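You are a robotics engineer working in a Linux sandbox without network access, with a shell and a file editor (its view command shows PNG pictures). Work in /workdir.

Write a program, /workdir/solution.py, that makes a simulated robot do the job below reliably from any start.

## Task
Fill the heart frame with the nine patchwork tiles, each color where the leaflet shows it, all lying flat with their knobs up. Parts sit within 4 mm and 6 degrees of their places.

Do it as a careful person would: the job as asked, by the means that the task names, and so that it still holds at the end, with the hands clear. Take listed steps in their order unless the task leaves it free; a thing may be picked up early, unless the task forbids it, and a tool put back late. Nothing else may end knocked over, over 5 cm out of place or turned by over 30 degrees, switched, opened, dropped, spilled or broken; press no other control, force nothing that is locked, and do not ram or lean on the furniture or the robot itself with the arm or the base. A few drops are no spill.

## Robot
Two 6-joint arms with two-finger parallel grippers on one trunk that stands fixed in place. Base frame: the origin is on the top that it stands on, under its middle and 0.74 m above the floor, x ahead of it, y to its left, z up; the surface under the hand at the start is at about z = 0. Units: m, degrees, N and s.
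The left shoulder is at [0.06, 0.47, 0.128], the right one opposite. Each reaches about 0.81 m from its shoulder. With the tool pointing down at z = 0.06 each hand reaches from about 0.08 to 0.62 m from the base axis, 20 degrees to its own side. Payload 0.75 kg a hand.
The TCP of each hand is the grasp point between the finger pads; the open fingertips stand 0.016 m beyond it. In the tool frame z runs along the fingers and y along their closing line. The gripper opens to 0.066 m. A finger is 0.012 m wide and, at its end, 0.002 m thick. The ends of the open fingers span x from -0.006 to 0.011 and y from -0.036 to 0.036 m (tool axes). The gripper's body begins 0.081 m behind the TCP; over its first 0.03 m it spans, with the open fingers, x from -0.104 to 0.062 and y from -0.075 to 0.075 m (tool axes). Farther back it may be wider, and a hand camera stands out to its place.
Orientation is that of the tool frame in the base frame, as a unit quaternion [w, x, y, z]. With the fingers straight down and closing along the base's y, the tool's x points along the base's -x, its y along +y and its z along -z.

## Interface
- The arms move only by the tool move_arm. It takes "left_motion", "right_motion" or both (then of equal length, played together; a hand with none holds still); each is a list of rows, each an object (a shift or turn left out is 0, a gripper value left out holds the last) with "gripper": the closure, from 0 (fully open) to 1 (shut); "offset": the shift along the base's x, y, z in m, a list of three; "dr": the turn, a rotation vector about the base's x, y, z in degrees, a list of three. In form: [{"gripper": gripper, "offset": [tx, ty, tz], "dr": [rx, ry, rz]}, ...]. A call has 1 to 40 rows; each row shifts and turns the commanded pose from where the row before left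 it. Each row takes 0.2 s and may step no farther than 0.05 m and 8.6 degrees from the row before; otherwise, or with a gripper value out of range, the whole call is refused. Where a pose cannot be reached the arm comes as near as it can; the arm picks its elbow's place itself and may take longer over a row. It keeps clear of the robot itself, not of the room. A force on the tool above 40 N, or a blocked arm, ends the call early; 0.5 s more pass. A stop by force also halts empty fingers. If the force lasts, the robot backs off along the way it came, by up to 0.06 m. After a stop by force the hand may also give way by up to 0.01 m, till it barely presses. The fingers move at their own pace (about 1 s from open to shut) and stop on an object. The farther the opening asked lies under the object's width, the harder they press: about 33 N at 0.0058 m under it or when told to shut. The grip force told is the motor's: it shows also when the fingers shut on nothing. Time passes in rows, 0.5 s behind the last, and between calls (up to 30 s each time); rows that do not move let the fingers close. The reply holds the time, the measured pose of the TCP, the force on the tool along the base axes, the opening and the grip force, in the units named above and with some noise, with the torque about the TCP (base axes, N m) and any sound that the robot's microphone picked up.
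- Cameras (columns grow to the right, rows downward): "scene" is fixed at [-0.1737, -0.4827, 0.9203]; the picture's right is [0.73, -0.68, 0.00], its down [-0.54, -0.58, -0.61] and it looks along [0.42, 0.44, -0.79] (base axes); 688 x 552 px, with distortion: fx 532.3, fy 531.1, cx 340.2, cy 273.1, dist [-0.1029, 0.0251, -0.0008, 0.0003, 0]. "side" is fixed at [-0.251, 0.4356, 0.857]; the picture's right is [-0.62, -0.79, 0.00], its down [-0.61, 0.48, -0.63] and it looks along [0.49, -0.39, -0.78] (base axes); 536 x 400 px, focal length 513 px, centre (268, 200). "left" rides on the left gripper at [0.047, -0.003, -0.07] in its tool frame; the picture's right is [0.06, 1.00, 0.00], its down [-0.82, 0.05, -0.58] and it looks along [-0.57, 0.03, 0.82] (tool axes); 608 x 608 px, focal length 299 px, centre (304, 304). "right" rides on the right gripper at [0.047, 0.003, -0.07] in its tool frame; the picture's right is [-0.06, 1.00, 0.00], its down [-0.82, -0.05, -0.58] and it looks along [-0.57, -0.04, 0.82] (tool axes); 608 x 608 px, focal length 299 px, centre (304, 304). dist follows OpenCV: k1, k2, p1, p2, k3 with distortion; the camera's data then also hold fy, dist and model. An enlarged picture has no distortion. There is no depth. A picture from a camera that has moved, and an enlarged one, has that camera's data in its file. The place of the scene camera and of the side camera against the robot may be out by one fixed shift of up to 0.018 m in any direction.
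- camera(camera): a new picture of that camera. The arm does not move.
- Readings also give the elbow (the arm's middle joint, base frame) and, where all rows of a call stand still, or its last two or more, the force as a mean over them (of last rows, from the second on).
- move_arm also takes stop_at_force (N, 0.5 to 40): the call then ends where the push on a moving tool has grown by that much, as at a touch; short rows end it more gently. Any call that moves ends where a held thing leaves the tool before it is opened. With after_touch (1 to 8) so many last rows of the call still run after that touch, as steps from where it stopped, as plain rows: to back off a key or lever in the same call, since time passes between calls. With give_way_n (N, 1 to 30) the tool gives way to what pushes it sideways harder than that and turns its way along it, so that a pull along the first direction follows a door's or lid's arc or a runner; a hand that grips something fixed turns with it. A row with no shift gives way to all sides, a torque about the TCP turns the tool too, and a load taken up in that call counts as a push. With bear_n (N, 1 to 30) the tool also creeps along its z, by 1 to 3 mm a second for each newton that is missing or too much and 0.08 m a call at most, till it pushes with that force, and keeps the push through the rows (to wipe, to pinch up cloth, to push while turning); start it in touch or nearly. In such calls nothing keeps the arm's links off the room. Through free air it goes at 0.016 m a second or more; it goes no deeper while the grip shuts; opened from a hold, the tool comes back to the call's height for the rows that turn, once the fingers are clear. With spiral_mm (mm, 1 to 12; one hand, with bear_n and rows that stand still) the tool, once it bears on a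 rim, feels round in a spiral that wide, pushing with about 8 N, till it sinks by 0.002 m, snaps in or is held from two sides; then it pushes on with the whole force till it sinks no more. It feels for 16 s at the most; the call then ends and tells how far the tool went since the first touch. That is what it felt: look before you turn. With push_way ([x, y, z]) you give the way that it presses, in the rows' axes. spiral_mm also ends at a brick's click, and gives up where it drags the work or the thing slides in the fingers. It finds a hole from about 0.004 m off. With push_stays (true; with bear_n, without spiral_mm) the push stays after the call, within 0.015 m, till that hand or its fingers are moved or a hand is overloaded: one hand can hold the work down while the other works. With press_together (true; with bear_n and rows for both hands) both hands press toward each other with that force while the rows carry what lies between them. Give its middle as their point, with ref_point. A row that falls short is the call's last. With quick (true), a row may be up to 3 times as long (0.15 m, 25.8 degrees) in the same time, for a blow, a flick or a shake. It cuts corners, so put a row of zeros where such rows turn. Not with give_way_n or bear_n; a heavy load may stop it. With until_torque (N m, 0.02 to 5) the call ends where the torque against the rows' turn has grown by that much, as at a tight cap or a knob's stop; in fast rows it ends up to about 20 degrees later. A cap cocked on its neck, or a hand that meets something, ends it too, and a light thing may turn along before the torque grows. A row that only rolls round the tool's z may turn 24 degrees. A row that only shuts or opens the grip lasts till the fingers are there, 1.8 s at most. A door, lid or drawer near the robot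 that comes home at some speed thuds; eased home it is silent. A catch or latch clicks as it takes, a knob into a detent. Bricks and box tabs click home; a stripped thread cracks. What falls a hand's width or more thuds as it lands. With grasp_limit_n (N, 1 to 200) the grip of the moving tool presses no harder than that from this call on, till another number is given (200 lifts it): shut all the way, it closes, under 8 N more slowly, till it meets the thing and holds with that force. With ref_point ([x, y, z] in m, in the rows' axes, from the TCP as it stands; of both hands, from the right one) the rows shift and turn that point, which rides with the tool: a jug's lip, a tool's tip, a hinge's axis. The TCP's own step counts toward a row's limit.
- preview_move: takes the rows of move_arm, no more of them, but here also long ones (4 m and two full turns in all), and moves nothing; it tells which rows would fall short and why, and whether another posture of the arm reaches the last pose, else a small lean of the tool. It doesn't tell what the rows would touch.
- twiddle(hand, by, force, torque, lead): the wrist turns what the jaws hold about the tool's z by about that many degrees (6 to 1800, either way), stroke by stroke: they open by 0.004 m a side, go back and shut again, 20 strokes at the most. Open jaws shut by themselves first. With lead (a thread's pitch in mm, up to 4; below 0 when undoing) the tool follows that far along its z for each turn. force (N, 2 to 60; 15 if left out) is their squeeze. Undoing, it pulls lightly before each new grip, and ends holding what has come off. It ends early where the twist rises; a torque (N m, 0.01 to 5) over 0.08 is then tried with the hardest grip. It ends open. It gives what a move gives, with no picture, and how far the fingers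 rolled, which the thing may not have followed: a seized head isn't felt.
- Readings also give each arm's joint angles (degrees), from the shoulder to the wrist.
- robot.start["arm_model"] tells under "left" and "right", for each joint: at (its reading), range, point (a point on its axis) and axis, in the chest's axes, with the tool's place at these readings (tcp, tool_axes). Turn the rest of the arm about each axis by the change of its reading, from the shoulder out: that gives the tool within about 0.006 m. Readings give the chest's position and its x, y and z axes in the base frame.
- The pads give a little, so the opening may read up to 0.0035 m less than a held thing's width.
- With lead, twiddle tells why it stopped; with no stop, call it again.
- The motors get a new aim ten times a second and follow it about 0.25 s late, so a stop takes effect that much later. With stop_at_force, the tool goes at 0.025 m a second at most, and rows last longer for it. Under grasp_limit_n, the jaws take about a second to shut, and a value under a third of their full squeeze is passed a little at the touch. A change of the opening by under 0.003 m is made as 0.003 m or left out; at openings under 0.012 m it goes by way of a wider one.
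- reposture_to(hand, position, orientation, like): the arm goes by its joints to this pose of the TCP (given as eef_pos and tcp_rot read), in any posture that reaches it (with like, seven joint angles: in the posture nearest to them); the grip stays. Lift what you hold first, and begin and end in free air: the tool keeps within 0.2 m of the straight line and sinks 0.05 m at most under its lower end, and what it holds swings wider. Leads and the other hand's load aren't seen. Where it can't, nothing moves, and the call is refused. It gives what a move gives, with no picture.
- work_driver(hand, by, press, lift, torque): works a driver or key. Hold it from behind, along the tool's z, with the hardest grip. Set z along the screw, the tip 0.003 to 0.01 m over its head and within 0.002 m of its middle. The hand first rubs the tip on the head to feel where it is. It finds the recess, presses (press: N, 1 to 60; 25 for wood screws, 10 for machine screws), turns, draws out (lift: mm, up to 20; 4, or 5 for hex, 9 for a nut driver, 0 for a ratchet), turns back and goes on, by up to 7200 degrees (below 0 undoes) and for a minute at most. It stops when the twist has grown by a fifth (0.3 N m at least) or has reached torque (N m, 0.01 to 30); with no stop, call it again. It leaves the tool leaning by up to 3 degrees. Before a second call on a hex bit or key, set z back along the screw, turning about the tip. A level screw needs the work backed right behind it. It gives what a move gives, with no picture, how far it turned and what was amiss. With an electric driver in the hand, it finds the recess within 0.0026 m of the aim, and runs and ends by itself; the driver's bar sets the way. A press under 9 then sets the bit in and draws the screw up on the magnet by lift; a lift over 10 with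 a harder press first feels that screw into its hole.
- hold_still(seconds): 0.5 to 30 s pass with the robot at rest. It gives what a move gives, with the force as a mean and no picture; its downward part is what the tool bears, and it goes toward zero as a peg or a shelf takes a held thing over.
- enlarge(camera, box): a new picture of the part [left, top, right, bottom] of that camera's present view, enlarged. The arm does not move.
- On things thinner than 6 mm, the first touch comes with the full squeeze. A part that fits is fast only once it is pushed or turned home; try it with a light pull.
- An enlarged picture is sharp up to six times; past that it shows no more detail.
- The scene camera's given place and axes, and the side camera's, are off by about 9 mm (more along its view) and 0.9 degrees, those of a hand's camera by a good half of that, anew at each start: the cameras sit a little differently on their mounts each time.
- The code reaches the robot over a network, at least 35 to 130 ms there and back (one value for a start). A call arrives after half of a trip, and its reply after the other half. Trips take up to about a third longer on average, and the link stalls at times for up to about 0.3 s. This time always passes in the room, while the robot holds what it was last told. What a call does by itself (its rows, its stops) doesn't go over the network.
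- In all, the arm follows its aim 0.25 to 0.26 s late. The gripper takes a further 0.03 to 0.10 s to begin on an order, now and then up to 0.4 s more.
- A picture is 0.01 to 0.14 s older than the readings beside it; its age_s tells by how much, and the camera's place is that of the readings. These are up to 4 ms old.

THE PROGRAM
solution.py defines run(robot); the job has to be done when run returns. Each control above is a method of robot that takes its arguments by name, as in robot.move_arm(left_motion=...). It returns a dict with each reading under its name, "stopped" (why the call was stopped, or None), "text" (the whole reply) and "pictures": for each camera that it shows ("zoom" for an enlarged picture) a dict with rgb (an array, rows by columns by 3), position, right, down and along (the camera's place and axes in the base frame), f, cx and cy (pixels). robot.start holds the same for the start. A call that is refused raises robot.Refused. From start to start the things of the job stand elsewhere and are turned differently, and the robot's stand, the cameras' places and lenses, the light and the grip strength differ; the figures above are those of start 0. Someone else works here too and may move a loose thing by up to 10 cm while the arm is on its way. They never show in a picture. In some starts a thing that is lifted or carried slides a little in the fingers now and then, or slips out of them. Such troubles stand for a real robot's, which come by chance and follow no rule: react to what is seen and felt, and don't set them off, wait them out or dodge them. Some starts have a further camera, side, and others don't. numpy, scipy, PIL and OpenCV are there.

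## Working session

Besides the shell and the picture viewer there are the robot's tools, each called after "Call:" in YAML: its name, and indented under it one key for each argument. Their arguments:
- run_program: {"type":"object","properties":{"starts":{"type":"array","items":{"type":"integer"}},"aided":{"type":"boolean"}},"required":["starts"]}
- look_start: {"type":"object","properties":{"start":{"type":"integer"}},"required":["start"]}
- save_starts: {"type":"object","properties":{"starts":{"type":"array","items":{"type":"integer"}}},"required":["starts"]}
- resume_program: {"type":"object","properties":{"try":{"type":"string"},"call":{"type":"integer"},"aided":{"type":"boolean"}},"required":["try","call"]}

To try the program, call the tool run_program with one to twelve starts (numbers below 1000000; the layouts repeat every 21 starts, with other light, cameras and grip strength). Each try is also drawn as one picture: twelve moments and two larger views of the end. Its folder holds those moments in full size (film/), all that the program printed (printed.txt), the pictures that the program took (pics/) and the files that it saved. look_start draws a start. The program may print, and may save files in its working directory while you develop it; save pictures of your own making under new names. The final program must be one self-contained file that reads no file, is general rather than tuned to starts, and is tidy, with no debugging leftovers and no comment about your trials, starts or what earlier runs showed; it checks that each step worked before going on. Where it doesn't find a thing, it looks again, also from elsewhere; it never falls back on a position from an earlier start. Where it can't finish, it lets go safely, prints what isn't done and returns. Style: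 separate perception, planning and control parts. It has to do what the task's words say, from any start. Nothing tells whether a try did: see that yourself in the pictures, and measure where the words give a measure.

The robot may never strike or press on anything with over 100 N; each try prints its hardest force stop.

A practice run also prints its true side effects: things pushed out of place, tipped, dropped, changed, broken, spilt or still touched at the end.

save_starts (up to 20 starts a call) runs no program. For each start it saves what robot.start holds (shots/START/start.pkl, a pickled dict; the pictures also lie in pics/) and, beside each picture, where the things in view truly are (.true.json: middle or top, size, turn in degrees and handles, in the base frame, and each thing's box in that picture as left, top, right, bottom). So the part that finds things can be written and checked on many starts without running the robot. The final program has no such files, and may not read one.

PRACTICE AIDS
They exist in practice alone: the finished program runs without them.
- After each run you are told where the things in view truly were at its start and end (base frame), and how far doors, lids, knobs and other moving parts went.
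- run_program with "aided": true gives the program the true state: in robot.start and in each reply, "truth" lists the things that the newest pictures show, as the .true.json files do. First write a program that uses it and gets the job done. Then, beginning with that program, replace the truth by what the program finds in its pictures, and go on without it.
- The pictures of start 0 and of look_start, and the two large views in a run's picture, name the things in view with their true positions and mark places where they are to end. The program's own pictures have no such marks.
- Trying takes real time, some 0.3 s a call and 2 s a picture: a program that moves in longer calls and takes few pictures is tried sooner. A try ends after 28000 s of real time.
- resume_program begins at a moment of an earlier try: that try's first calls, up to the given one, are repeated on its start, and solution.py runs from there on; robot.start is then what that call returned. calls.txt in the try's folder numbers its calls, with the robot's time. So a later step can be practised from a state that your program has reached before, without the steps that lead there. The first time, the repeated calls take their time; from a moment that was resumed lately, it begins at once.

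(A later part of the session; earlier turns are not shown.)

```bash
cd /workdir && cat src/b_vision.py
```

```text
# ======================================================================================
# Perception 1: pictures, and fitting a known outline to their edges
# ======================================================================================

def camera_pose(data):
    axes = np.array([data["right"], data["down"], data["along"]]).T
    return pose(data["position"], Rotation.from_matrix(axes).as_matrix())


def chroma(rgb):
    """Red and blue against green, free of brightness."""
    return (rgb[..., [0, 2]] - rgb[..., [1]]) / (rgb.sum(-1, keepdims=True) + 6)


class Picture:
    """A hand camera's picture, and the things whose poses it has confirmed."""

    def __init__(self, data, side, opening):
        self.side = side
        self.opening = opening
        self.camera = camera_pose(data)
        self.rgb = cv2.GaussianBlur(np.asarray(data["rgb"], np.float32), (0, 0), 0.6)
        self.size = np.array(self.rgb.shape[1::-1])
        self.focal = data["f"]
        self.centre = np.array([data["cx"], data["cy"]]) - 0.5
        self.covered = np.zeros(self.rgb.shape[:2], np.uint8)
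        self.confirmed = set()

    def project(self, points):
        return self.focal * points[..., :2] / np.maximum(points[..., 2:], MM) + self.centre

    def colours(self, pixels, method=cv2.INTER_LINEAR):
        grid = np.float32(pixels).reshape(len(pixels), -1, 2)
        values = cv2.remap(self.rgb, grid, None, method, borderMode=cv2.BORDER_REPLICATE)
        return np.maximum(values, 0).reshape(pixels.shape[:-1] + (3,))

    def shows(self, pixels):
        """Which pixels lie in the picture and are not covered by the fingers."""
        inside = ((pixels > 3) & (pixels < self.size - 4)).all(-1)
        index = np.clip(pixels, 0, self.size - 1).astype(int)
        return inside & (self.covered[index[..., 1], index[..., 0]] == 0)

    def cover_fingers(self, tool_view):
        for outline in finger_outlines(self.opening):
            polygon = np.int32(np.round(self.project(apply(tool_view, outline))))
            cv2.fillPoly(self.covered, [polygon], 1)
            cv2.polylines(self.covered, [polygon], True, 1, round(0.037 * self.focal))


class Edges:
    """Samples along a model's edges. Inward points to the face whose colour is known;
    on_face tells if that face borders the edge; stretch numbers the bit of the outline that
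    the sample belongs to, if any; doubt is added uncertainty in pixels."""

    def __init__(self):
        self.table = np.zeros((0, 12))

    def add(self, points, along, inward, on_face=True, stretch=-1, doubt=0.0):
        rows = np.zeros((len(points), 12))
        rows[:, :3], rows[:, 3:6], rows[:, 6:9] = points, along, inward
        rows[:, 9], rows[:, 10], rows[:, 11] = on_face, stretch, doubt
        self.table = np.vstack([self.table, rows])

    def add_wall(self, outline, normals, depth, eye, focal):
        """The upper edge of an upright wall, and its foot where the eye sees the wall."""
        top, outward = at_height(outline, 0), at_height(normals, 0)
        along = np.cross(UP, outward)
        sight = eye - top
        width = focal * depth * (sight * outward).sum(1) / (sight**2).sum(1)
        wide = width > 3.5
        stretch = len(self.table) + np.arange(len(top))
        self.add(top, along, -outward, True, stretch, np.where(wide, 0, width.clip(0) / 2))
        self.add(top[wide] - depth * UP, along[wide], UP, False, stretch[wide])

    def keep(self, chosen):
        self.table = self.table[chosen]

    points = property(lambda self: self.table[:, :3])
    along = property(lambda self: self.table[:, 3:6])
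    inward = property(lambda self: self.table[:, 6:9])
    on_face = property(lambda self: self.table[:, 9] > 0)
    stretch = property(lambda self: self.table[:, 10])
    main = property(lambda self: self.on_face & (self.stretch >= 0))
    doubt = property(lambda self: self.table[:, 11])


class TileModel:
    def __init__(self, shape):
        self.shape = shape
        self.face = at_height(shape.face, 0)

    def edges(self, eye, focal):
        edges = Edges()
        edges.add_wall(self.shape.edge, self.shape.edge_normals, TILE_THICKNESS, eye, focal)
        angles = np.arange(0, 360, 15) * DEG
        radial = np.c_[np.cos(angles), np.sin(angles), 0 * angles]
        facing = (radial @ eye - KNOB_RADIUS) / max(eye[2], MM)
        ring = radial[(facing < 0) & (facing > -0.9)]
        edges.add(ring * KNOB_RADIUS + KNOB_SHOULDER * UP, np.cross(UP, ring), ring,
                  doubt=0.3 * MM * focal / np.linalg.norm(eye))
        return edges


class FrameModel:
    face = np.vstack([at_height(HEART + HEART_NORMALS * d * MM, 0) for d in (5, 11)])

    @staticmethod
    def edges(eye, focal):
        edges = Edges()
        edges.add_wall(HEART + HEART_NORMALS * RIM_INNER, -HEART_NORMALS, POCKET_DEPTH, eye, focal)
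        outer = HEART + HEART_NORMALS * RIM_OUTER
        real = heart_distance(outer) > RIM_OUTER - 0.01 * MM
        edges.add_wall(outer[real], HEART_NORMALS[real], FRAME_WALL, eye, focal)
        return edges


def finger_outlines(opening):
    return [(FINGER_OUTLINE + [0, opening / 2, 0]) * [1, sign, 1] for sign in (1, -1)]


class FingersModel:
    def __init__(self, opening):
        self.outlines = finger_outlines(opening)
        self.face = np.vstack([np.linspace(0.7 * o[4] + 0.3 * o[1], 0.7 * o[0] + 0.3 * o[1], 24)[4:-4]
                               for o in self.outlines])

    def edges(self, eye, focal):
        edges = Edges()
        for outline, sign in zip(self.outlines, (1, -1)):
            for first, count, inward in ((0, 24, sign), (1, 8, sign), (3, 24, -sign)):
                a, b = outline[first], outline[first + 1]
                edges.add(np.linspace(a, b, count + 2)[1:-1], unit(b - a), [0, inward, 0],
                          stretch=len(edges.table) + np.arange(count))
        return edges


class Fit:
    """What a picture tells about a small correction of a pose (its information matrix and
    vector), the share of the outline that was in view, the share of that which lay on an
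    edge, how well the edges bear it out, and the colour of the face."""

    def __init__(self, information=None, pull=None, seen=0.0, match=0.0, support=0.0, colour=None):
        self.information, self.pull = information, pull
        self.seen, self.match, self.support, self.colour = seen, match, support, colour


def edge_candidates(picture, pixels, normals, reach, on_face, face_colours):
    """For each sample the best few edges along its normal: offsets in pixels and scores."""
    steps = np.arange(-reach - 3, reach + 3.25, 0.5)
    line = pixels[:, None] + steps[None, :, None] * normals[:, None]
    sideways = (normals[:, ::-1] * [1, -1])[:, None]
    profile = np.mean([picture.colours(line + k * sideways, cv2.INTER_CUBIC)
                       for k in (-2, -1, 0, 1, 2)], axis=0)
    slope = np.linalg.norm(np.gradient(profile, 0.5, axis=1), axis=2)
    contrast = slope / (profile.mean(2) + 25)

    inner = np.roll(profile, -5, axis=1)
    face_chroma = chroma(face_colours)
    scatter = np.linalg.inv(2 * np.cov(face_chroma.T) + 0.02**2 * np.eye(2))
    off_colour = chroma(inner) - np.median(face_chroma, axis=0)
    unlike = np.einsum("nsi,ij,nsj->ns", off_colour, scatter, off_colour)
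    darker = np.log((np.median(face_colours.mean(1)) + 15) / (inner.mean(2) + 15))
    unlike = np.where(on_face[:, None], unlike + (darker / 0.25)**2,
                      unlike / 6 + (np.minimum(darker, 0) / 0.25)**2)
    score = contrast / (contrast + 0.05) * (0.3 + 0.7 / (1 + (unlike / 6)**2))
    score *= (slope >= maximum_filter1d(slope, 3, axis=1)) & (contrast > 0.018)
    score[:, np.abs(steps) > reach] = 0

    best = np.argsort(-score, axis=1)[:, :6].clip(1, len(steps) - 2)
    low, mid, high = (np.take_along_axis(slope, best + k, 1) for k in (-1, 0, 1))
    fine = np.clip(0.25 * (low - high) / np.minimum(low - 2 * mid + high, -1e-6), -0.25, 0.25)
    return steps[best] + fine, np.take_along_axis(score, best, 1)


def best_alignment(jacobian, offsets, scores, noise, doubt, prior, starts, widths):
    """Pulls each start onto the edge candidates while the tolerance narrows; keeps the best."""
    motions = starts
    for width in widths:
        miss = offsets[None] - (motions @ jacobian.T)[:, :, None]
        support = scores * np.exp(-0.5 * miss**2 / (width**2 + doubt[:, None]**2))
        chosen = offsets[np.arange(len(offsets)), support.argmax(2)]
        support = support.max(2)
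        weighted = (support / (noise**2 + width**2))[:, :, None] * jacobian
        information = weighted.transpose(0, 2, 1) @ jacobian
        pull = (weighted * chosen[:, :, None]).sum(1)
        motions = np.linalg.solve(information + prior, pull[:, :, None])[:, :, 0]
    best = np.argmax(0.4 * support.sum(1) - 0.5 * ((motions @ prior) * motions).sum(1))
    return motions[best], information[best], support[best]


def fit_outline(picture, model, view, covariance, hidden=None):
    """Fits a model to the picture's edges. View is its expected pose in camera axes,
    covariance the uncertainty of that, hidden(view, points) tells what other things cover."""
    random = np.random.default_rng(0)
    prior, root = np.linalg.inv(covariance), np.linalg.cholesky(covariance)
    motion, reach = np.zeros(6), np.inf
    for widest, tries in ((60, 96), (28, 64), (12, 32), (5, 8), (3, 1)):
        if widest > reach:
            continue
        now = view @ motion_pose(motion)

        def visible(points):
            shown = picture.shows(picture.project(apply(now, points)))
            return shown & ~hidden(now, points) if hidden and shown.any() else shown

        edges = model.edges(inverse(now)[:3, 3], picture.focal)
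        whole = edges.main.sum()
        edges.keep(visible(edges.points))
        face = model.face[visible(model.face)]
        if edges.main.sum() < 10 or len(face) < 8:
            return Fit()
        face_colours = picture.colours(picture.project(apply(now, face)))
        pixels = picture.project(apply(now, edges.points))

        def flow(direction):
            return (picture.project(apply(now, edges.points + 1e-5 * direction)) - pixels) / 1e-5

        normals = unit(flow(edges.along))[:, ::-1] * [1, -1]
        normals *= np.where((flow(edges.inward) * normals).sum(1) < 0, -1, 1)[:, None]
        shift = np.stack([(flow(axis) * normals).sum(1) for axis in np.eye(3)], axis=1)
        jacobian = np.c_[shift, np.cross(edges.points, shift)]
        unsure = np.percentile(np.linalg.norm(jacobian @ root, axis=1), 80)
        reach = round(np.clip(3.5 * unsure + 2, 3, widest))
        offsets, scores = edge_candidates(picture, pixels, normals, reach, edges.on_face, face_colours)
        scatter = random.normal(size=(tries, 6)) @ root.T * min(1.3, reach / (2.5 * unsure))
        scatter[0] = 0
        noise = np.sqrt(1 + (0.25 * MM * np.linalg.norm(shift, axis=1))**2 + (3 * edges.doubt)**2)
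        motion, information, support = best_alignment(
            jacobian, offsets + (jacobian @ motion)[:, None], scores, noise, edges.doubt, prior,
            motion + scatter, np.r_[np.geomspace(max(reach / 6, 1), 0.7, 8), 0.7])
    picture.motion = motion #DEV
    match = np.isin(edges.stretch[edges.main], edges.stretch[support > 0.15]).mean()
    return Fit(information, (information + prior) @ motion, edges.main.sum() / whole,
               match, support.mean(), np.median(face_colours, axis=0))


def pierces(shape, low, high, points, eye):
    """Which sight lines from points to the eye pass through an upright prism."""
    normals = np.vstack([at_height(shape.normals, 0), UP, -UP])
    room = np.r_[shape.offsets, high, -low] - points @ normals.T
    speed = (eye - points) @ normals.T
    crossing = room / np.where(np.abs(speed) < 1e-9, 1e-9, speed)
    enter = np.where(speed < 0, crossing, 0).max(1)
    leave = np.where(speed < 0, 1, crossing).min(1)
    return leave > np.maximum(enter, 0) + 0.01


def behind_rim(points, eye):
    """Which points, in frame axes, the frame's wall hides from the eye."""
    share = -points[:, 2:] / np.maximum(eye[2] - points[:, 2:], MM)
    at_rim = heart_distance(points + share * (eye - points))
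    inside = heart_distance(points) < RIM_OUTER / 2
    return (points[:, 2] < -3 * MM) & np.where(inside, at_rim > RIM_INNER, at_rim < RIM_OUTER)


# ======================================================================================
# Perception 2: finding things by colour and shape in a view from above
# ======================================================================================

BOARD_COLOUR = np.array([85.0, 95.0, 108.0])
# Chroma and log brightness against the board, and how far the chroma may stray.
PALETTE = {
    "scarlet": (0.335, 0.044, -0.14, 0.04), "red": (0.415, 0.047, -0.26, 0.04),
    "pink": (0.143, 0.057, 0.33, 0.02), "purple": (0.09, 0.194, -0.05, 0.03),
    "green": (-0.097, -0.108, 0.0, 0.03), "teal": (-0.174, 0.02, 0.05, 0.03),
    "brown": (0.116, -0.072, -0.32, 0.016), "cream": (0.011, -0.041, 0.45, 0.008),
    "white": (-0.003, 0.003, 0.53, 0.008), "board": (-0.034, 0.044, -0.05, 0.01),
    "wood": (0.04, -0.068, 0.25, 0.009), "shade": (0.05, -0.075, -0.25, 0.012),
    "dark": (0.0, 0.0, -0.9, 0.04),
}
TWINS = {"scarlet": "red", "red": "scarlet"}
RIM_COLOUR = "brown"
KNOB_COLOURS = ("wood", "shade", "cream")
CELL = 2.5 * MM
WORK_AREA = np.mgrid[0:0.7:CELL, -0.65:0.65:CELL, :1][..., 0].transpose(1, 2, 0)


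def balanced(rgb, balance):
    """White-balanced colours; an overexposed channel counts as the brightest."""
    result = rgb * balance
    return np.where(rgb > 248, result.max(-1, keepdims=True), result)


def colour_misfit(rgb, name):
    """How many standard deviations white-balanced colours lie from a palette colour."""
    red, blue, brightness, stray = PALETTE[name]
    lighter = np.log((rgb.mean(-1) + 2) / BOARD_COLOUR.mean()) - brightness
    return np.sqrt(((chroma(rgb) - [red, blue])**2).sum(-1) / stray**2 + (lighter / 0.25)**2)


def colour_shares(rgb):
    """How likely each palette colour is, for white-balanced colours."""
    odds = {name: (1 + colour_misfit(rgb, name)**2 / 8)**-5 / PALETTE[name][3] for name in PALETTE}
    total = sum(odds.values()) + 0.01
    return {name: value / total for name, value in odds.items()}


class TopView:
    """A picture laid onto a level plane."""

    def __init__(self, picture, camera, height, slant):
        points = WORK_AREA + height * UP
        pixels = picture.project(apply(inverse(camera), points))
        steep = unit(camera[:3, 3] - points)[..., 2] > np.cos(slant)
        valid = picture.shows(pixels) & steep
        left, top, wide, tall = cv2.boundingRect(np.uint8(valid))
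        crop = np.s_[top:top + max(tall, 2), left:left + max(wide, 2)]
        self.crop, self.points, self.valid = crop, points[crop], valid[crop]
        self.rgb = picture.colours(pixels[crop])
        self.shares = {}

    def board_colour(self):
        """The board is the bluest of the large surfaces. None if too little of it shows."""
        rgb = self.rgb[self.valid]
        if len(rgb) < 2000:
            return None
        tint = chroma(rgb)
        blueness = np.where(np.abs(tint.sum(1)) < 0.07, tint[:, 1] - tint[:, 0], -1)
        counts, bounds = np.histogram(blueness, np.arange(-0.02, 0.22, 0.005))
        usual = bounds[uniform_filter1d(counts.astype(float), 5).argmax()]
        board = rgb[np.abs(blueness - usual) < 0.02]
        return np.median(board, axis=0) if len(board) > 0.15 * len(rgb) else None

    def classify(self, balance):
        self.shares = colour_shares(balanced(self.rgb, balance))

    def candidates(self, colour, distance, radius, angles, least):
        """Best places for a figure of that colour, given by its signed distance function."""
        share = self.shares[colour] + self.shares.get(TWINS.get(colour), 0)
        if (share[self.valid] > 0.5).sum() < 80:
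            return []
        share = np.float32(np.where(self.valid, share, 0.2))
        grid = grid_points(radius + 8 * MM, CELL)
        best, best_angle = np.zeros_like(share), np.zeros_like(share)
        for angle in angles:
            away = distance(grid @ turn(UP * angle)[:2, :2])
            inside, around = away < 0, (away > MM) & (away < 8 * MM)
            kernel = np.float32(inside / inside.sum() - around / around.sum())
            score = cv2.filter2D(share, -1, kernel, borderType=cv2.BORDER_CONSTANT)
            best_angle[score > best] = angle
            best = np.maximum(best, score)
        found = []
        while len(found) < 3 and best.max() > least:
            peak = np.unravel_index(best.argmax(), best.shape)
            found.append(flat_pose(*self.points[peak], float(best_angle[peak])))
            self.__dict__.setdefault('scores',{}).setdefault(colour,[]).append(best.max()) #DEV
            best[np.linalg.norm(self.points - self.points[peak], axis=-1) < 25 * MM] = 0
        return found


def read_colours(picture, view, balance):
    """Finds the finished heart on the leaflet, whose foot has that pose in camera axes, and
    returns the tile that it shows in each slot. None if it can't be made out."""
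    across, up = np.meshgrid(np.arange(-LEAFLET_WIDTH / 2, LEAFLET_WIDTH / 2, CELL),
                             np.arange(0, LEAFLET_LENGTH, CELL), indexing="ij")
    pixels = picture.project(apply(view, up[..., None] * LEAFLET_SLOPE - across[..., None] * [0, 1, 0]))
    tint, shown = chroma(balanced(picture.colours(pixels), balance)), picture.shows(pixels)
    likeness = {}
    for tile in TILES:
        own = np.array(PALETTE[tile][:2])
        stray = 0.025 + 0.35 * np.linalg.norm(own)
        likeness[tile] = np.float32(shown * np.exp(-0.5 * ((tint - own)**2).sum(-1) / stray**2))
    choices = [[tile for tile in TILES if TILES[tile] == slot.kind] for slot in SLOTS]
    layouts = [layout for layout in product(*choices) if len(set(layout)) == len(SLOTS)]

    best_score, best_layout = 0.45, None
    for scale, squeeze in product(np.geomspace(0.3, 0.7, 14), (1, 0.88)):
        grid = grid_points(2 * LOBE * scale, CELL) / [scale, scale * squeeze]
        in_frame = grid @ turn(UP * 45 * DEG)[:2]
        fits = []
        for slot, tiles in zip(SLOTS, choices):
            inside = SHAPES[slot.kind].distance(apply(inverse(slot.pose), in_frame)) < -4 * MM
            kernel = np.float32(inside / inside.sum())
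            fits.append({tile: cv2.filter2D(likeness[tile], -1, kernel, borderType=cv2.BORDER_CONSTANT)
                         for tile in tiles})
        for layout in layouts:
            score = np.min([fit[tile] for fit, tile in zip(fits, layout)], axis=0).max()
            picture.__dict__.setdefault('lay',{}).setdefault(layout,[]).append(score) #DEV
            if score > best_score:
                best_score, best_layout = score, layout
    return best_layout


# ======================================================================================
# Perception 3: what is believed about the arms' errors and the things' poses
# ======================================================================================

FRAME = "frame"
LEAFLET = "leaflet"


class Belief:
    """A Kalman filter. An arm's errors: its stand, its joints' zeros and their sag under
    weight, a rest that changes with posture, and its camera's seat. A thing's pose is kept
    relative to what carries it: the room (None), the frame or a hand."""

    STAND, ZERO, SAG, REST, SEAT = (slice(k, k + 6) for k in range(0, 30, 6))
    REST_SPREAD = spread(0.8, 0.8, 0.2, 0.2)
    ARM_SPREAD = np.r_[spread(2, 2, 0.3, 0.3), np.full(6, 1.5 * DEG), np.full(6, 0.3 * DEG),
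                       REST_SPREAD, spread(4, 9, 0.5, 0.5)]

    def __init__(self, start, linkages):
        self.linkages = linkages
        self.read = {side: read_tool(start, side) for side in SIDES}
        self.seats = {side: inverse(self.read[side]) @ camera_pose(start["pictures"][side])
                      for side in SIDES}
        self.errors = {side: np.zeros(30) for side in SIDES}
        self.carrier, self.local = {}, {}
        things = [FRAME, LEAFLET, *TILES]
        self.block = {side: slice(30 * k, 30 * k + 30) for k, side in enumerate(SIDES)}
        self.block.update({name: slice(60 + 6 * k, 66 + 6 * k) for k, name in enumerate(things)})
        self.covariance = np.diag(np.r_[self.ARM_SPREAD, self.ARM_SPREAD, np.ones(6 * len(things))]**2)

    def knows(self, name):
        return name in self.local

    def _true_tool(self, side, read):
        """The tool's true pose for a reading, and its change with the arm's errors."""
        linkage, error = self.linkages[side], self.errors[side]
        angles = linkage.angles(read)
        exact, points, axes = linkage.chain(angles)
        masses = np.array([points[2], points[4], (points[4] + points[5]) / 2])
        levers = np.cross(masses[None] - points[:, None], -UP)
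        load = 8 * np.einsum("jmk,jk,jm->j", levers, axes, np.arange(6)[:, None] < [2, 3, 5])
        bent, points, axes = linkage.chain(angles + error[self.ZERO] + error[self.SAG] * load)
        shoulder = pose(linkage.shoulder)
        tool = (shoulder @ motion_pose(error[self.STAND]) @ inverse(shoulder)
                @ bent @ inverse(exact) @ read @ motion_pose(error[self.REST]))
        joints = np.c_[np.cross(points, axes), axes].T
        return tool, np.c_[adjoint(shoulder), joints, joints * load, adjoint(tool), np.zeros((6, 6))]

    def _chain(self, name):
        """A hand's or thing's pose in the room, and its change with the filter's state."""
        if name is None:
            return np.eye(4), np.zeros((6, len(self.covariance)))
        outer, change = self._chain(self.carrier.get(name))
        if name in SIDES:
            whole, change[:, self.block[name]] = self._true_tool(name, self.read[name])
        else:
            whole = outer @ self.local[name]
            change[:, self.block[name]] = adjoint(whole)
        return whole, change

    def pose(self, name, within=None):
        return inverse(self._chain(within)[0]) @ self._chain(name)[0]

    def seat(self, side):
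        return self.seats[side] @ motion_pose(self.errors[side][self.SEAT])

    def camera(self, side):
        return self.pose(side) @ self.seat(side)

    def reading_for(self, side, tool):
        """What the arm will read when its tool truly has that pose."""
        read = tool
        for _ in range(4):
            read = read @ inverse(self._true_tool(side, read)[0]) @ tool
        return read

    def note_reading(self, side, read):
        linkage = self.linkages[side]
        travel = np.linalg.norm(linkage.angles(read) - linkage.angles(self.read[side]))
        kept = np.exp(-travel / (60 * DEG) - 0.002)
        rest = np.arange(len(self.covariance))[self.block[side]][self.REST]
        self.errors[side][self.REST] *= kept
        self.covariance[rest] *= kept
        self.covariance[:, rest] *= kept
        self.covariance[rest, rest] += (1 - kept**2) * self.REST_SPREAD**2
        self.read[side] = read

    def view(self, side, name):
        """A thing's pose in a camera's axes, and its change with the filter's state."""
        tool, camera_change = self._chain(side)
        camera = tool @ self.seat(side)
        camera_change[:, self.block[side]][:, self.SEAT] = adjoint(camera)
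        thing, change = self._chain(name)
        return inverse(camera) @ thing, adjoint(inverse(thing)) @ (change - camera_change)

    def uncertainty(self, change):
        return change @ self.covariance @ change.T + np.diag(spread(0.03, 0.03, 0.02, 0.02)**2)

    def absorb(self, change, information, pull):
        """Takes in what was measured about a pose that changes so with the filter's state."""
        gain = self.covariance @ change.T @ np.linalg.inv(
            np.eye(6) + information @ self.uncertainty(change))
        step = gain @ pull
        self.covariance = self.covariance - gain @ information @ change @ self.covariance
        self.covariance = (self.covariance + self.covariance.T) / 2
        for side in SIDES:
            self.errors[side] += step[self.block[side]]
        for name in self.local:
            self.local[name] = self.local[name] @ motion_pose(step[self.block[name]])

    def introduce(self, name, local, deviation, carrier=None):
        block = self.block[name]
        self.carrier[name], self.local[name] = carrier, local
        self.covariance[block] = 0
        self.covariance[:, block] = 0
        self.loosen(name, np.diag(deviation**2))

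    def loosen(self, name, covariance):
        self.covariance[self.block[name], self.block[name]] += covariance

    def pin(self, name, local, deviation):
        """Takes in that a thing must have about that pose on its carrier."""
        information = np.diag(deviation**-2)
        self.absorb(np.eye(len(self.covariance))[self.block[name]], information,
                    information @ pose_motion(inverse(self.local[name]) @ local))

    def hand_over(self, name, carrier):
        """Lets another carrier take the thing along from where it is."""
        thing, change = self._chain(name)
        outer, outer_change = self._chain(carrier)
        mapping = np.eye(len(self.covariance))
        mapping[self.block[name]] = adjoint(inverse(thing)) @ (change - outer_change)
        self.covariance = mapping @ self.covariance @ mapping.T
        self.carrier[name], self.local[name] = carrier, inverse(outer) @ thing

    def forget(self, name):
        self.local.pop(name, None)
        self.carrier.pop(name, None)

    def riders(self, carrier):
        return [name for name in TILES if self.knows(name) and self.carrier[name] == carrier]

    def snapshot(self):
        errors = {side: error.copy() for side, error in self.errors.items()}
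        return errors, dict(self.carrier), dict(self.local), self.covariance.copy()

    def restore(self, snapshot):
        self.errors, self.carrier, self.local, self.covariance = snapshot
```

```bash
cd /workdir && cat src/d_plan.py; cat dev/inject.py dev/lg.sh dev/sh.py dev/replay.py; ls runs | tail -20
```

```text
# ======================================================================================
# Planning: where a hand can go, how it takes a tile, and where the tile goes in
# ======================================================================================

GRIP_HEIGHT = 10.5 * MM
LOOSE_OPENING = 36 * MM
TIGHT_OPENING = 27 * MM
TRAVEL_HEIGHT = 115 * MM
CLEAR_SIGHT = unit(np.array([-0.2, 0.0, 1.0]))
RELAY_COST = 2.5
OVERHANG = 60 * MM

LEANS, YAWS = (grid.ravel() * DEG for grid in np.meshgrid(
    [0, 4, -4, 8, -8, 12, -12, 17, -17, 23, -23, 30, -30], np.arange(0, 360, 10)))
# Tool poses in a tile's axes: the pads lie along the knob, turned and leaning in all ways.
GRASPS = np.array([pose(GRIP_HEIGHT * UP, turn(UP * yaw) @ turn([0, lean, 0]) @ FINGERS_DOWN)
                   @ pose(-PAD_MIDDLE) for lean, yaw in zip(LEANS, YAWS)])
HAND_HULL = np.array([*product(np.linspace(-115, 65, 5), (-75, -25, 25, 75), (-81, -120)),
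                      *product((-25, 25), (-70, 70), (-50,)),
                      *product((70,), (-25, 25), (-60,))]) * MM


def finger_hull(opening):
    return np.array([(x * MM, sign * (opening / 2 + y * MM), z * MM) for sign in (1, -1)
                     for x, y, z in ((-4, 2, 16), (6, 2, 16), (-11, 10, -3), (10, 10, -3), (0, 10, -3))])


def apply_each(poses, points):
    return points @ poses[:, :3, :3].transpose(0, 2, 1) + poses[:, None, :3, 3]


def shortfall(value, wanted, least):
    """A cost: nothing from the wanted value up, one at the least, and endless below that."""
    return np.where(value < least, np.inf, (np.maximum(wanted - value, 0) / (wanted - least))**2)


def gap_between(shape, other, other_pose):
    """The gap between two tiles that lie in a plane; other_pose is in the first one's axes."""
    def beyond(a, b, b_pose):
        return (apply(b_pose, at_height(b.core, 0))[:, :2] @ a.normals.T - a.offsets).min(0).max()

    return max(beyond(shape, other, other_pose), beyond(other, shape, inverse(other_pose))) - TILE_CORNER


class Move:
    """One carry of a tile, to a pose in the frame or to a resting place on the way there."""

    def __init__(self, cost, side, grasp, target, into_frame):
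        self.cost, self.side, self.grasp = cost, side, grasp
        self.target, self.into_frame = target, into_frame


class Planner:
    def __init__(self, belief, ground):
        self.belief, self.ground = belief, ground
        self.random = np.random.default_rng(0)

    def _as_read(self, side, place):
        """Turns true tool poses near a place into the poses that the arm will read."""
        tool = self.within_reach(side, pose(place, FINGERS_DOWN), np.eye(4))
        return self.belief.reading_for(side, tool) @ inverse(tool)

    def _outward_lean(self, side, place, angle):
        return turn(angle * unit(np.cross(place - self.belief.linkages[side].shoulder, UP)))

    def within_reach(self, side, tool, as_read):
        """Leans a tool as far as the arm needs to get there and keep its upper arm over its base."""
        linkage = self.belief.linkages[side]
        for _ in range(60):
            angles = linkage.angles(as_read @ tool)
            if min(angles[2] - linkage.limits[2, 0], linkage.limits[4, 1] - angles[4]) < 6 * DEG:
                lean = DEG
            elif linkage.overhang(angles) > OVERHANG:
                lean = -DEG
            else:
                break
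            tool = pose(tool[:3, 3], self._outward_lean(side, tool[:3, 3], lean) @ tool[:3, :3])
        return tool

    def _room_beside(self, points):
        """How far points lie within the width of the arms' bases, beyond which a wall may stand."""
        edge = abs(self.belief.linkages["left"].shoulder[1]) + 0.11 - 0.08 * points[..., 0]
        return edge - np.abs(points[..., 1])

    def _room_around(self, points):
        """Distance from the trunk, the arms' bases and the leaflet."""
        posts = [np.zeros(3)] + [linkage.shoulder for linkage in self.belief.linkages.values()]
        room = np.min([np.linalg.norm((points - post)[..., :2], axis=-1) for post in posts], axis=0) - 0.055
        if self.belief.knows(LEAFLET):
            x, y, z = np.moveaxis(apply(inverse(self.belief.pose(LEAFLET)), points), -1, 0)
            before = z * LEAFLET_SLOPE[0] - x * LEAFLET_SLOPE[2]
            above = z - LEAFLET_LENGTH * LEAFLET_SLOPE[2]
            room = np.minimum(room, np.max([before, above, np.abs(y) - LEAFLET_WIDTH / 2], axis=0))
            room = np.minimum(room, LEAFLET_LENGTH * LEAFLET_SLOPE[0] + 0.03 - x)
        return room

    def _room_among(self, points, tile, knobs_only=False):
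        """Distance from the frame and from the tiles other than this one."""
        local = apply(inverse(self.belief.pose(FRAME)), points)
        room = np.maximum(rim_distance(local) if knobs_only else heart_distance(local) - RIM_OUTER,
                          4 * local[..., 2])
        for other in TILES:
            if other != tile and self.belief.knows(other):
                local = apply(inverse(self.belief.pose(other)), points)
                room = np.minimum(room, np.maximum(KNOB.distance(local), local[..., 2] - KNOB_HEIGHT)
                                  if knobs_only else tile_shape(other).distance(local))
        return room

    def strain(self, side, tools):
        """A cost for each tool pose. It grows near the joints' ends, near obstacles, and as the
        elbow straightens, which makes the arm less exact."""
        linkage = self.belief.linkages[side]
        angles = linkage.angles(pose(30 * MM * UP) @ self._as_read(side, tools[:, :3, 3].mean(0)) @ tools)
        hull = apply_each(tools, HAND_HULL)
        return (shortfall(linkage.leeway(angles), 22 * DEG, 6 * DEG).sum(1)
                + 3 * shortfall(angles[:, 2], 54 * DEG, STRAIGHTEST_ELBOW)
                + shortfall(-linkage.overhang(angles), 20 * MM - OVERHANG, -OVERHANG - 5 * MM)
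                + 3 * shortfall(self._room_around(hull).min(1), 50 * MM, 5 * MM)
                + 12 * shortfall(self._room_beside(hull).min(1), 20 * MM, -70 * MM)
                + shortfall(hull[..., 2].min(1), 80 * MM, 45 * MM))

    def _grasp_costs(self, side, tile, tile_pose, grasps):
        tools = tile_pose @ grasps
        room = self._room_among(apply_each(tools, finger_hull(TIGHT_OPENING)), tile, knobs_only=True)
        return self.strain(side, tools) + 3 * shortfall(room.min(1), 9 * MM, -3 * MM)

    def opening_for(self, tile, tool):
        room = self._room_among(apply(tool, finger_hull(LOOSE_OPENING)), tile, knobs_only=True)
        return LOOSE_OPENING if room.min() > 6 * MM else TIGHT_OPENING

    def _resting_places(self, tile):
        """Free, level places for a tile, those first that both arms reach most easily."""
        radius = tile_shape(tile).radius
        heights = np.full(self.ground.shape, np.nan)
        for height, support in ((0.0, radius + 6 * MM), (BOARD_THICKNESS, 22 * MM)):
            disc = np.float32(np.linalg.norm(grid_points(support, CELL), axis=-1) < support)
            share = cv2.filter2D(np.float32(self.ground == height), -1, disc / disc.sum())
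            heights[share > 0.96] = height
        places = (WORK_AREA + (heights[..., None] + TILE_THICKNESS) * UP)[::3, ::3].reshape(-1, 3)
        places = places[np.isfinite(places[:, 2])]
        places = places[(self._room_among(places, tile) > radius + 10 * MM)
                        & (self._room_around(places) > radius + 30 * MM)]
        stretch = np.max([np.linalg.norm(places - linkage.shoulder, axis=1)
                          for linkage in self.belief.linkages.values()], axis=0)
        chosen = []
        for place in places[np.argsort(stretch)]:
            if len(chosen) < 8 and all(np.linalg.norm(place - other) > 35 * MM for other in chosen):
                chosen.append(place)
        return [flat_pose(*place, yaw * DEG) for place in chosen for yaw in range(0, 360, 45)]

    def next_move(self, tile, slot, whim, set_aside):
        """The cheapest way to bring a lying or held tile on toward its slot, or to set it
        aside; or None. Whim adds chance to the choice, so that a new try goes another way."""
        belief = self.belief
        frame, holder = belief.pose(FRAME), belief.carrier[tile]
        leaning = (LEANS / (15 * DEG))**2

        def to_slot(side, grasps):
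            return [(self._grasp_costs(side, tile, frame @ target, grasps), target) for target in slot.poses()]

        if holder in SIDES:
            takes = {holder: (inverse(belief.local[tile])[None], np.zeros(1))}
        else:
            takes = {side: (GRASPS, self._grasp_costs(side, tile, belief.pose(tile), GRASPS) + leaning
                            + whim * self.random.random(len(GRASPS))) for side in SIDES}
        moves = []

        def consider(side, costs, target, into_frame):
            grasps, taking = takes[side]
            best = np.argmin(taking + costs)
            moves.append(Move((taking + costs)[best], side, grasps[best], target, into_frame))

        for side in () if set_aside else takes:
            for costs, target in to_slot(side, takes[side][0]):
                consider(side, costs, target, True)
        if not moves or min(move.cost for move in moves) > RELAY_COST:
            finish = {side: leaning + np.min([costs for costs, _ in to_slot(side, GRASPS)], axis=0)
                      for side in SIDES}
            last = min(SIDES, key=lambda side: finish[side].min())
            for rest in self._resting_places(tile):
                onward = (self._grasp_costs(last, tile, rest, GRASPS) + finish[last]).min()
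                onward = RELAY_COST + (min(onward, 20) if holder in SIDES else onward)
                for side, (grasps, taking) in takes.items():
                    if np.isfinite(taking.min() + onward):
                        consider(side, self._grasp_costs(side, tile, rest, grasps) + onward, rest, False)
        return min((move for move in moves if np.isfinite(move.cost)),
                   key=lambda move: move.cost, default=None)

    def vantage(self, side, point, distance, roll, slant):
        """A tool pose that shows a point at about that slant from above, in the part of the
        picture that the fingers leave free, if possible with the wrist rolled so; or None."""
        linkage = self.belief.linkages[side]
        if roll is None:
            roll = linkage.angles(self.belief.read[side])[5]
        back = pose(-self.belief.seat(side)[:3, 3] - distance * CLEAR_SIGHT)
        tools = np.array([pose(point, self._outward_lean(side, point, lean * DEG)
                               @ turn(UP * yaw * DEG) @ FINGERS_DOWN) @ back
                          for lean in range(-24, 42, 6) for yaw in range(0, 360, 15)])
        slants = np.arccos(-tools[:, 2, :3] @ CLEAR_SIGHT)
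        costs = (self.strain(side, tools) + ((slants - slant) / (20 * DEG))**2
                 + np.abs(linkage.angles(tools)[:, 5] - roll) / (60 * DEG))
        return tools[costs.argmin()] if np.isfinite(costs.min()) else None

    def nearer_side(self, point):
        return min(SIDES, key=lambda side: np.linalg.norm(point - self.belief.linkages[side].shoulder))

    def parked(self, side):
        shoulder = self.belief.linkages[side].shoulder
        height = TRAVEL_HEIGHT if self.belief.riders(side) else 0.2
        return pose(shoulder * [1, 0.85, 0] + [0.25, 0, height], FINGERS_DOWN)

    def _glide(self, side, a, b):
        """Tool poses along a straight line, turning the way that the wrist allows."""
        linkage = self.belief.linkages[side]
        first, last = linkage.angles(a), linkage.angles(b)
        swing = abs((last - first) @ [1, 0, 0, 0, 0, -1]) + np.arccos(min(a[:3, 2] @ b[:3, 2], 1))
        count = int(max(np.linalg.norm(b[:3, 3] - a[:3, 3]) / (30 * MM), swing / (8 * DEG))) + 1
        return [pose(a[:3, 3] + share * (b - a)[:3, 3], linkage.tool(first + share * (last - first))[:3, :3])
                for share in np.arange(1, count + 1) / count]

    def route(self, side, goal):
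        """Read tool poses that lead to a true pose: up, across above all knobs, and down.
        Where the hand would pass too near something, it turns over open ground instead."""
        as_read = self._as_read(side, goal[:3, 3])
        start = self.belief.read[side]
        end = self.belief.reading_for(side, self.within_reach(side, goal, as_read))
        high = [shifted(read, UP * max(TRAVEL_HEIGHT - true[2, 3], 0))
                for read, true in ((start, self.belief.pose(side)), (end, goal))]
        hub = self.parked(side)[:3, 3] * [0.95, 0.6, 0] + UP * max(high[0][2, 3], high[1][2, 3])
        routes = []
        for detour in ([], [pose(hub, tool[:3, :3]) for tool in high]):
            stops = [start, high[0], *detour, high[1], end]
            stops[1:-1] = [self.within_reach(side, stop, np.eye(4)) for stop in stops[1:-1]]
            tools = np.array([self.within_reach(side, tool, np.eye(4))
                              for a, b in zip(stops, stops[1:]) for tool in self._glide(side, a, b)])
            hull = apply_each(inverse(as_read) @ tools, HAND_HULL)
            room = min(self._room_around(hull).min(), self._room_beside(hull).min() + 20 * MM)
            routes.append((min(room, 30 * MM) - 2 * MM * len(detour), tools))
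        return max(routes, key=lambda route: route[0])[1]

    def gaps(self, tile, place):
        """The gaps to the rim and to each tile in the frame, for a level pose in frame axes."""
        shape = tile_shape(tile)
        outline = apply(place, at_height(shape.core, 0))
        gaps = {FRAME: RIM_INNER - TILE_CORNER - heart_distance(outline).max()}
        for other in self.belief.riders(FRAME):
            if other != tile:
                gaps[other] = gap_between(shape, tile_shape(other), inverse(place) @ self.belief.local[other])
        return gaps

    def entry(self, tile, target):
        """The pose near the target at which the tile has the most room to go down."""
        def moved(step):
            return target @ flat_pose(step[0] * MM, step[1] * MM, 0, step[2] * DEG)

        def tightness(step):
            gaps = np.array(list(self.gaps(tile, moved(step)).values()))
            return np.exp(-gaps / (0.6 * MM)).sum() + step**2 @ [0.015, 0.015, 0.05]

        simplex = np.vstack([np.zeros(3), np.eye(3)])
        return moved(minimize(tightness, np.zeros(3), method="Nelder-Mead",
                              options={"initial_simplex": simplex, "xatol": 0.02, "fatol": 0.001}).x)

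    def in_the_way(self, tile, slot):
        """The tile in the frame that leaves this one too little room at its slot, or None."""
        entry = self.entry(tile, slot.pose)
        if (min(self.gaps(tile, entry).values()) > -0.3 * MM
                and np.linalg.norm((entry - slot.pose)[:2, 3]) < 6 * MM):
            return None
        gaps = self.gaps(tile, slot.pose)
        return min(gaps.keys() - {FRAME}, key=gaps.get, default=None)

# ---- dev: injected drops ----
_INJ=dict(rng=None,n=0)
def _rng(arm):
    if _INJ['rng'] is None: _INJ['rng']=np.random.default_rng(int(np.asarray(arm.robot.start['pictures']['left']['rgb']).sum()))
    return _INJ['rng']
def _drop(arm,why):
    t=arm.belief.riders(arm.side)[0];_INJ['n']+=1
    dbg('INJECT',why,t,arm.belief.pose(t)[:3,3]*1e3,'beyond',(heart_distance(arm.belief.pose(t,FRAME)[:3,3]))*1e3)
    arm.grip(0.021);raise Setback('drop')
_travel,_arrive=Arm.travel,Arm.arrive
def travel(self,route):
    r=_rng(self)
    if self.belief.riders(self.side) and _INJ['n']<7 and r.random()<0.4:
        d=heart_distance(apply(inverse(self.belief.pose(FRAME)),route[:,:3,3]))
        w=np.where(np.abs(d-0.015)<0.03,4.,1.)
        _travel(self,route[:r.choice(len(route),p=w/w.sum())+1]);_drop(self,'travel')
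    _travel(self,route)
def arrive(self,goal):
    r=_rng(self)
    if self.belief.riders(self.side) and _INJ['n']<7 and r.random()<0.07:
        _arrive(self,shifted(goal,np.r_[r.normal(size=2)*0.002,0]));_drop(self,'hover')
    _arrive(self,goal)
Arm.travel,Arm.arrive=travel,arrive
#!/bin/bash
# compact log view
grep -v -e ' pic ' -e 'pick hover' -e ' grip' -e 'pick down' -e 'in hand' -e CARRY -e ']   rise' /workdir/runs/$1/log.txt | sed 's/  */ /g' | cut -c1-${2:-150}
import sys,cv2
from u import sheet
d=sys.argv[1];n=sys.argv[2:]
ims=[cv2.putText(cv2.imread(f'/workdir/runs/{d}/ov{int(k):03d}.jpg')[...,::-1].copy(),k,(5,20),0,0.7,(255,255,0),2)[:480] for k in n]
sheet(ims,'/workdir/tmp/a.png',3 if len(n)!=4 else 2,size=None if len(n)<=4 else 480)
from lib import *
def looks(d):
    """yields (n, belief, eyes, picture, snap, truth) for each look of a recorded run"""
    L=loadrec('/workdir/runs/'+d);st=unpack(L[0][2]);links={k:Linkage(st,k) for k in SIDES}
    for i,(n,k,r) in enumerate(L):
        if n!='snap': continue
        def make(r=r,i=i):
            import copy
            B=Belief(st,links);B.__dict__.update(copy.deepcopy(r['belief']));E=Eyes(B);E.balance=dict(r['balance']);E.seated=set(SIDES);E.frame_lost=r['lost']
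            rep=L[i-1][2];p=E.accept(list(unpack(rep)['pictures'].values())[0],r['side'],r['opening'])
            return B,E,p,rep.get('truth')
        yield r,make
010_start1
010_start11
010_start3
010_start6
011_start10
011_start11
011_start12
011_start18
011_start19
011_start2
011_start4
011_start8
012_start11
012_start12
012_start15
012_start19
013_start13
013_start5
013_start7
013_start9
```

```bash
cd /workdir && dev/lg.sh 013_start7 130 | grep -v -e hover -e settle -e 'in?' | head -120; cat dev/rec.py
```

```text
[3] found scarlet [ 297.6 -343.0 17.0] 1.2
[3] found pink [ 488.1 -349.1 17.3] 8.6
[3] found green [ 435.3 -213.7 17.3] 2.1
[5] found frame [322.7 4.4 38.1]
[5] found brown [241.2 220.5 18.1] 0.6
[7] leaflet ('scarlet', 'white', 'teal', 'brown', 'pink', 'cream', 'red', 'purple', 'green') [512.5 -32.5 0.0]
[14] found cream [240.5 329.0 18.0] 2.1
[14] found red [337.8 322.1 18.7] 2.2
[14] found purple [337.8 214.3 16.8] 1.2
[19] found teal [ 163.3 -279.5 15.5] 7.6
[24] found white [477.0 336.5 19.0] 0.7
[24] PICK scarlet right 0.0 lean 0.0 True [ 293.3 -343.8 17.1] 0.7
[38] INJECT travel scarlet [269.6 -54.4 83.6] beyond 5.6
>> Setback: drop
[44] found scarlet [270.7 -52.4 46.5] 0.2
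[48] STATE sca(44.2 -38.3 -1.0d) [317.0 5.3 37.3] -46.0
[52] STATE sca(44.2 -38.3 -1.1d) [317.1 5.2 37.3] -46.0
[52] PICK scarlet right 0.1 lean 4.0 True [270.8 -52.4 46.4] 0.2
>> Setback: drop
[71] found scarlet [269.3 6.8 38.6] 0.5
[74] STATE sca(1.1 1.8 1.0d) [317.2 4.9 37.9] -46.1
[79] STATE sca(0.8 2.2 1.0d) [317.2 5.0 37.9] -46.1
[79] PICK white left 0.7 lean -8.0 True [476.7 335.8 19.0] 0.4
[93] INJECT travel white [332.0 -32.7 82.6] beyond -54.4
>> Setback: drop
[99] found white [335.0 -33.9 39.2] 0.4
[105] STATE sca(0.4 1.7 1.0d) whi(1.1 1.8 0.8d) [317.6 4.8 38.1] -46.1
[110] STATE sca(0.3 2.0 1.0d) whi(1.0 2.0 0.8d) [317.5 4.7 38.1] -46.1
[110] PICK teal right 1.0 lean 12.0 True [ 162.4 -279.7 18.4] 7.7
[121] INJECT travel teal [274.4 -83.1 85.4] beyond 21.6
>> Setback: drop
>> Setback: the frame or the teal tile can't be found
>> Setback: the frame or the teal tile can't be found
>> Setback: the frame or the teal tile can't be found
>> Setback: the frame or the teal tile can't be found
>> Setback: the frame or the teal tile can't be found
>> Setback: the frame or the teal tile can't be found
>> Setback: the frame or the teal tile can't be found
[786] STATE sca(0.5 1.8 1.0d) whi(1.0 2.0 0.8d) [317.3 4.9 37.7] -46.1
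[791] STATE sca(0.2 2.1 1.0d) whi(1.0 2.0 0.8d) [317.3 5.0 37.7] -46.1
[791] PICK brown left 0.0 lean 0.0 True [232.7 221.4 17.8] 0.1
[824] STATE sca(0.4 1.6 1.0d) whi(0.9 1.9 0.8d) bro(-1.0 -1.3 0.0d) [317.3 4.7 37.8] -46.1
[824] PICK pink right 3.0 lean 0.0 False [ 478.0 -345.7 16.9] 11.6
>> STOPPED 843 stopped in row 3 (right hand): the force on the tool passed its limit at 48 N (the readings are from after the stop
>> Setback: stopped in row 3 (right hand): the force on the tool passed its limit at 48 N (the readings are from after the stop); 
[845] INJECT travel pink [187.3 -75.6 47.2] beyond 79.2
>> Setback: drop
[851] found pink [162.6 -86.7 19.9] 22.0
[857] STATE sca(0.4 1.7 1.0d) whi(1.0 1.9 0.8d) bro(-1.0 -1.2 0.0d) [317.4 4.7 37.8] -46.1
[863] STATE sca(0.2 2.0 1.0d) whi(1.0 2.0 0.8d) bro(-0.1 -3.5 1.3d) [317.4 4.7 37.8] -46.1
[863] PICK brown left 0.0 lean 0.0 True [316.1 68.3 39.8] 3.0
[877] INJECT travel brown [316.8 74.2 84.7] beyond -20.7
>> Setback: drop
[883] found brown [324.0 59.8 39.3] 0.6
[888] STATE sca(0.4 1.7 1.0d) whi(1.1 1.8 0.8d) bro(14.4 -3.9 -12.8d) [316.5 6.4 38.0] -45.9
[894] STATE sca(0.2 2.0 1.0d) whi(1.0 2.2 0.8d) bro(15.1 -6.3 -11.2d) [316.6 6.4 38.0] -45.8
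[894] PICK brown left 0.0 lean 0.0 True [323.5 57.2 40.1] 3.0
[906] INJECT travel brown [319.4 65.9 83.8] beyond -29.2
>> Setback: drop
[912] found brown [320.3 61.5 39.6] 0.6
[917] STATE sca(0.4 1.7 1.0d) whi(1.2 1.8 0.7d) bro(11.2 -5.4 -7.3d) [316.5 6.7 38.1] -45.9
[923] STATE sca(0.2 2.0 1.0d) whi(1.0 2.2 0.8d) bro(12.0 -7.7 -5.9d) [316.5 6.6 38.1] -45.9
[923] PICK brown left 0.0 lean 0.0 True [320.3 58.7 40.2] 2.9
[954] STATE sca(0.1 1.7 1.0d) whi(0.9 1.5 0.8d) bro(-0.3 -1.4 0.6d) [316.1 6.5 38.1] -45.7
[954] PICK pink left 1.0 lean 8.0 True [162.4 -87.0 23.0] 24.7
>> Setback: the fingers did not get round the pink tile's knob
[964] PICK pink left 1.4 lean 8.0 True [162.3 -86.9 22.9] 24.9
>> Setback: the fingers did not get round the pink tile's knob
[971] PICK pink left 1.6 lean 12.0 True [162.3 -86.9 22.8] 25.0
>> Setback: the fingers did not get round the pink tile's knob
[978] PICK pink left 1.4 lean 12.0 True [162.1 -86.8 22.6] 25.0
>> Setback: the fingers did not get round the pink tile's knob
[985] PICK pink left 1.3 lean 8.0 True [162.2 -87.4 21.9] 22.6
[1013] STATE sca(0.3 1.5 0.9d) whi(1.2 2.4 0.9d) bro(-0.2 -1.3 0.6d) pin(-0.8 -0.6 0.4d) [315.6 6.5 37.9] -45.7
[1013] PICK cream left 0.3 lean 8.0 True [234.1 331.7 18.7] 0.5
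[1043] STATE sca(0.3 1.8 1.0d) whi(1.0 2.3 0.8d) bro(-0.1 -1.0 0.6d) pin(-1.1 -0.5 0.8d) cre(-0.8 -0.4 0.2d) [315.6 7.0 38.0] -45.
[1043] PICK red left 2.6 lean -17.0 True [331.7 324.9 18.1] 0.3
[1078] STATE sca(-0.1 1.3 1.3d) whi(-1.8 2.2 1.4d) bro(0.2 -1.4 0.5d) pin(-0.7 -0.7 0.7d) cre(-0.2 -0.5 0.0d) red(-0.1 0.8 -0.4d) 
[1078] PICK purple left 2.8 lean -8.0 False [331.5 217.2 18.0] 0.3
[1094] put down [192.2 -70.6 18.3] [ 0.3 -0.3 4.2]
[1096] PICK purple right 0.0 lean 0.0 True [192.2 -70.6 18.3] 0.3
[1129] STATE sca(-0.6 1.7 1.0d) whi(-2.3 2.1 1.0d) bro(0.6 -0.7 0.2d) pin(-0.7 -0.9 0.7d) cre(-0.1 -0.7 0.2d) red(-0.2 0.7 -0.5d) 
[1129] PICK green right 0.0 lean 0.0 True [ 423.2 -211.3 17.5] 0.2
[1159] STATE sca(-0.6 1.9 1.0d) whi(-2.4 2.2 1.1d) bro(-0.2 -1.4 0.5d) pin(-1.2 -0.6 0.7d) cre(-0.4 -0.6 0.1d) red(-0.5 0.9 -0.3d)
[1171] STATE sca(-0.6 1.8 1.0d) whi(-2.1 2.3 1.1d) bro(0.0 -1.2 0.6d) pin(-0.8 -0.6 0.8d) cre(-0.5 -0.6 0.2d) red(-0.0 0.7 -0.4d) 
[1182] STATE sca(-0.9 2.1 0.9d) whi(-2.3 2.4 1.1d) bro(-0.3 -1.0 0.5d) pin(-1.0 -0.3 0.8d) cre(-0.7 -0.2 0.3d) red(-0.3 0.9 -0.4d)
[1182] PICK white right 0.0 lean 0.0 True [331.8 -28.7 37.5] 0.2
[1213] STATE sca(-1.2 1.7 0.1d) whi(-1.5 -1.1 -0.8d) bro(-0.1 -1.4 0.6d) pin(-1.1 -0.7 0.8d) cre(-1.0 -0.7 0.1d) red(0.2 0.1 -1.0d
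[1224] STATE sca(-0.6 1.9 -0.3d) whi(-1.3 -0.9 -0.7d) bro(0.1 -1.2 0.6d) pin(-0.8 -0.6 0.8d) cre(-0.5 -0.6 0.1d) red(0.6 0.3 -1.1d
[1235] STATE sca(-1.2 2.1 -0.0d) whi(-1.4 -0.8 -0.8d) bro(-0.3 -1.0 0.6d) pin(-1.0 -0.3 0.8d) cre(-0.7 -0.2 0.2d) red(0.3 0.5 -1.1
>> Not in place: teal.
>> wall 2162 cpu 239


# ---- dev recorder ----
import pickle as _pk, time as _time
class _Rec:
    def __init__(s,robot):
        s._r=robot; s.Refused=robot.Refused; s.start=robot.start; s.log=[]; s.n=0; s.size=0; s.count=0
        s.log.append(('start',{},s._pack(robot.start)))
    def _pack(s,r):
        r=dict(r); ps={}
        for k,p in r.get('pictures',{}).items():
            p=dict(p); p['png']=cv2.imencode('.png',p.pop('rgb'))[1]; s.size+=len(p['png']); ps[k]=p
        r['pictures']=ps; return r
    def flush(s):
        _pk.dump(s.log,open('rec%02d.pkl'%s.n,'wb')); s.n+=1; s.log=[]; s.size=0
    def __getattr__(s,name):
        def call(**kw):
            s.count+=1
            try: r=getattr(s._r,name)(**kw)
            except s.Refused as e:
                s.log.append((name,kw,{'refused':str(e)})); print('REFUSED',s.count,name,e); raise
            s.log.append((name,kw,s._pack(r)))
            if r.get('stopped'): print('STOPPED',s.count,r['stopped'])
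            for k in r:
                if 'sound' in k or 'hear' in k or 'short' in k or 'reach' in k: dbg('NOTE',s.count,k,r[k])
            if s.size>25e6: s.flush()
            return r
        return call
_inner_run=run
_REC=[None]
_LOG=[None]
_print=print
def _w(*a):
    if _LOG[0] is None: _LOG[0]=open('log.txt','w')
    _print(*a,file=_LOG[0],flush=True)
def print(*a):
    _print(*a); _w('>>',*a)
def dbg(*a):
    _w('[%d]'%_REC[0].count,*[np.array2string(np.asarray(x),precision=1,suppress_small=True,max_line_width=200,floatmode='fixed') if isinstance(x,(np.ndarray,float,np.floating)) else x for x in a])
def dbg_picture(job,p):
    import os
    fits=getattr(p,'fits',[])
    dbg('    pic',' '.join('%s%s:%d/%d/%.0f%s'%('' if f.ok else '!',n[:3],f.seen*100,f.match*100,f.maha,('J%.2f' if f.jumped else 'j%.2f')%f.ratio if f.ratio>1.03 else '') for n,f,v in fits if f.ok is not None))
    im=np.uint8(p.rgb.clip(0,255)).copy()
    cs,_=cv2.findContours(p.covered,cv2.RETR_EXTERNAL,cv2.CHAIN_APPROX_SIMPLE);cv2.drawContours(im,cs,-1,(0,100,255),1)
    for name,fit,view in fits:
        if fit.motion is None: continue
        now=view@motion_pose(fit.motion);e=MODELS[name].edges(inverse(now)[:3,3],p.focal)
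        uv=p.project(apply(now,e.points));col=(0,255,0) if fit.ok else (255,0,255)
        for u in uv[p.shows(uv)&(~job.eyes._hider(p.side,name)(now,e.points) if job.belief.knows(name) else True)]: im[int(round(u[1])),int(round(u[0]))]=col
    cv2.imwrite('ov%03d.jpg'%_REC[0].count,im[...,::-1],[1,90,cv2.IMWRITE_JPEG_SAMPLING_FACTOR,0x111111])
def dbg_snap(job,side,tile):
    d=dict(job.belief.__dict__);d.pop('linkages')
    _REC[0].log.append(('snap',{},_pk.loads(_pk.dumps(dict(n=_REC[0].count,belief=d,balance=job.eyes.balance,seated=job.eyes.seated,side=side,tile=tile,opening=job.arms[side].opening,lost=job.eyes.frame_lost)))))
def dbg_state(job):
    out=[]
    for t in job.belief.riders(FRAME):
        T=job.belief.local[t];S=min(job.slots[t].poses(),key=lambda S:abs(yaw_of(inverse(S)@T)))
        out.append('%s(%.1f %.1f %.1fd)'%(t[:3],*((T-S)[:2,3]*1e3),yaw_of(inverse(S)@T)/DEG))
    dbg('STATE',*out,job.belief.pose(FRAME)[:3,3]*1e3,yaw_of(job.belief.pose(FRAME))/DEG)
def run(robot):
    r=_REC[0]=_Rec(robot); t0=_time.time(); c0=_time.process_time()
    try: _inner_run(r)
    except Exception as e:
        import traceback; print('CRASH',repr(e),[(f.name,f.lineno) for f in traceback.extract_tb(e.__traceback__)][1:])
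    finally:
        r.flush(); print('wall %.0f cpu %.0f'%(_time.time()-t0,_time.process_time()-c0))
```

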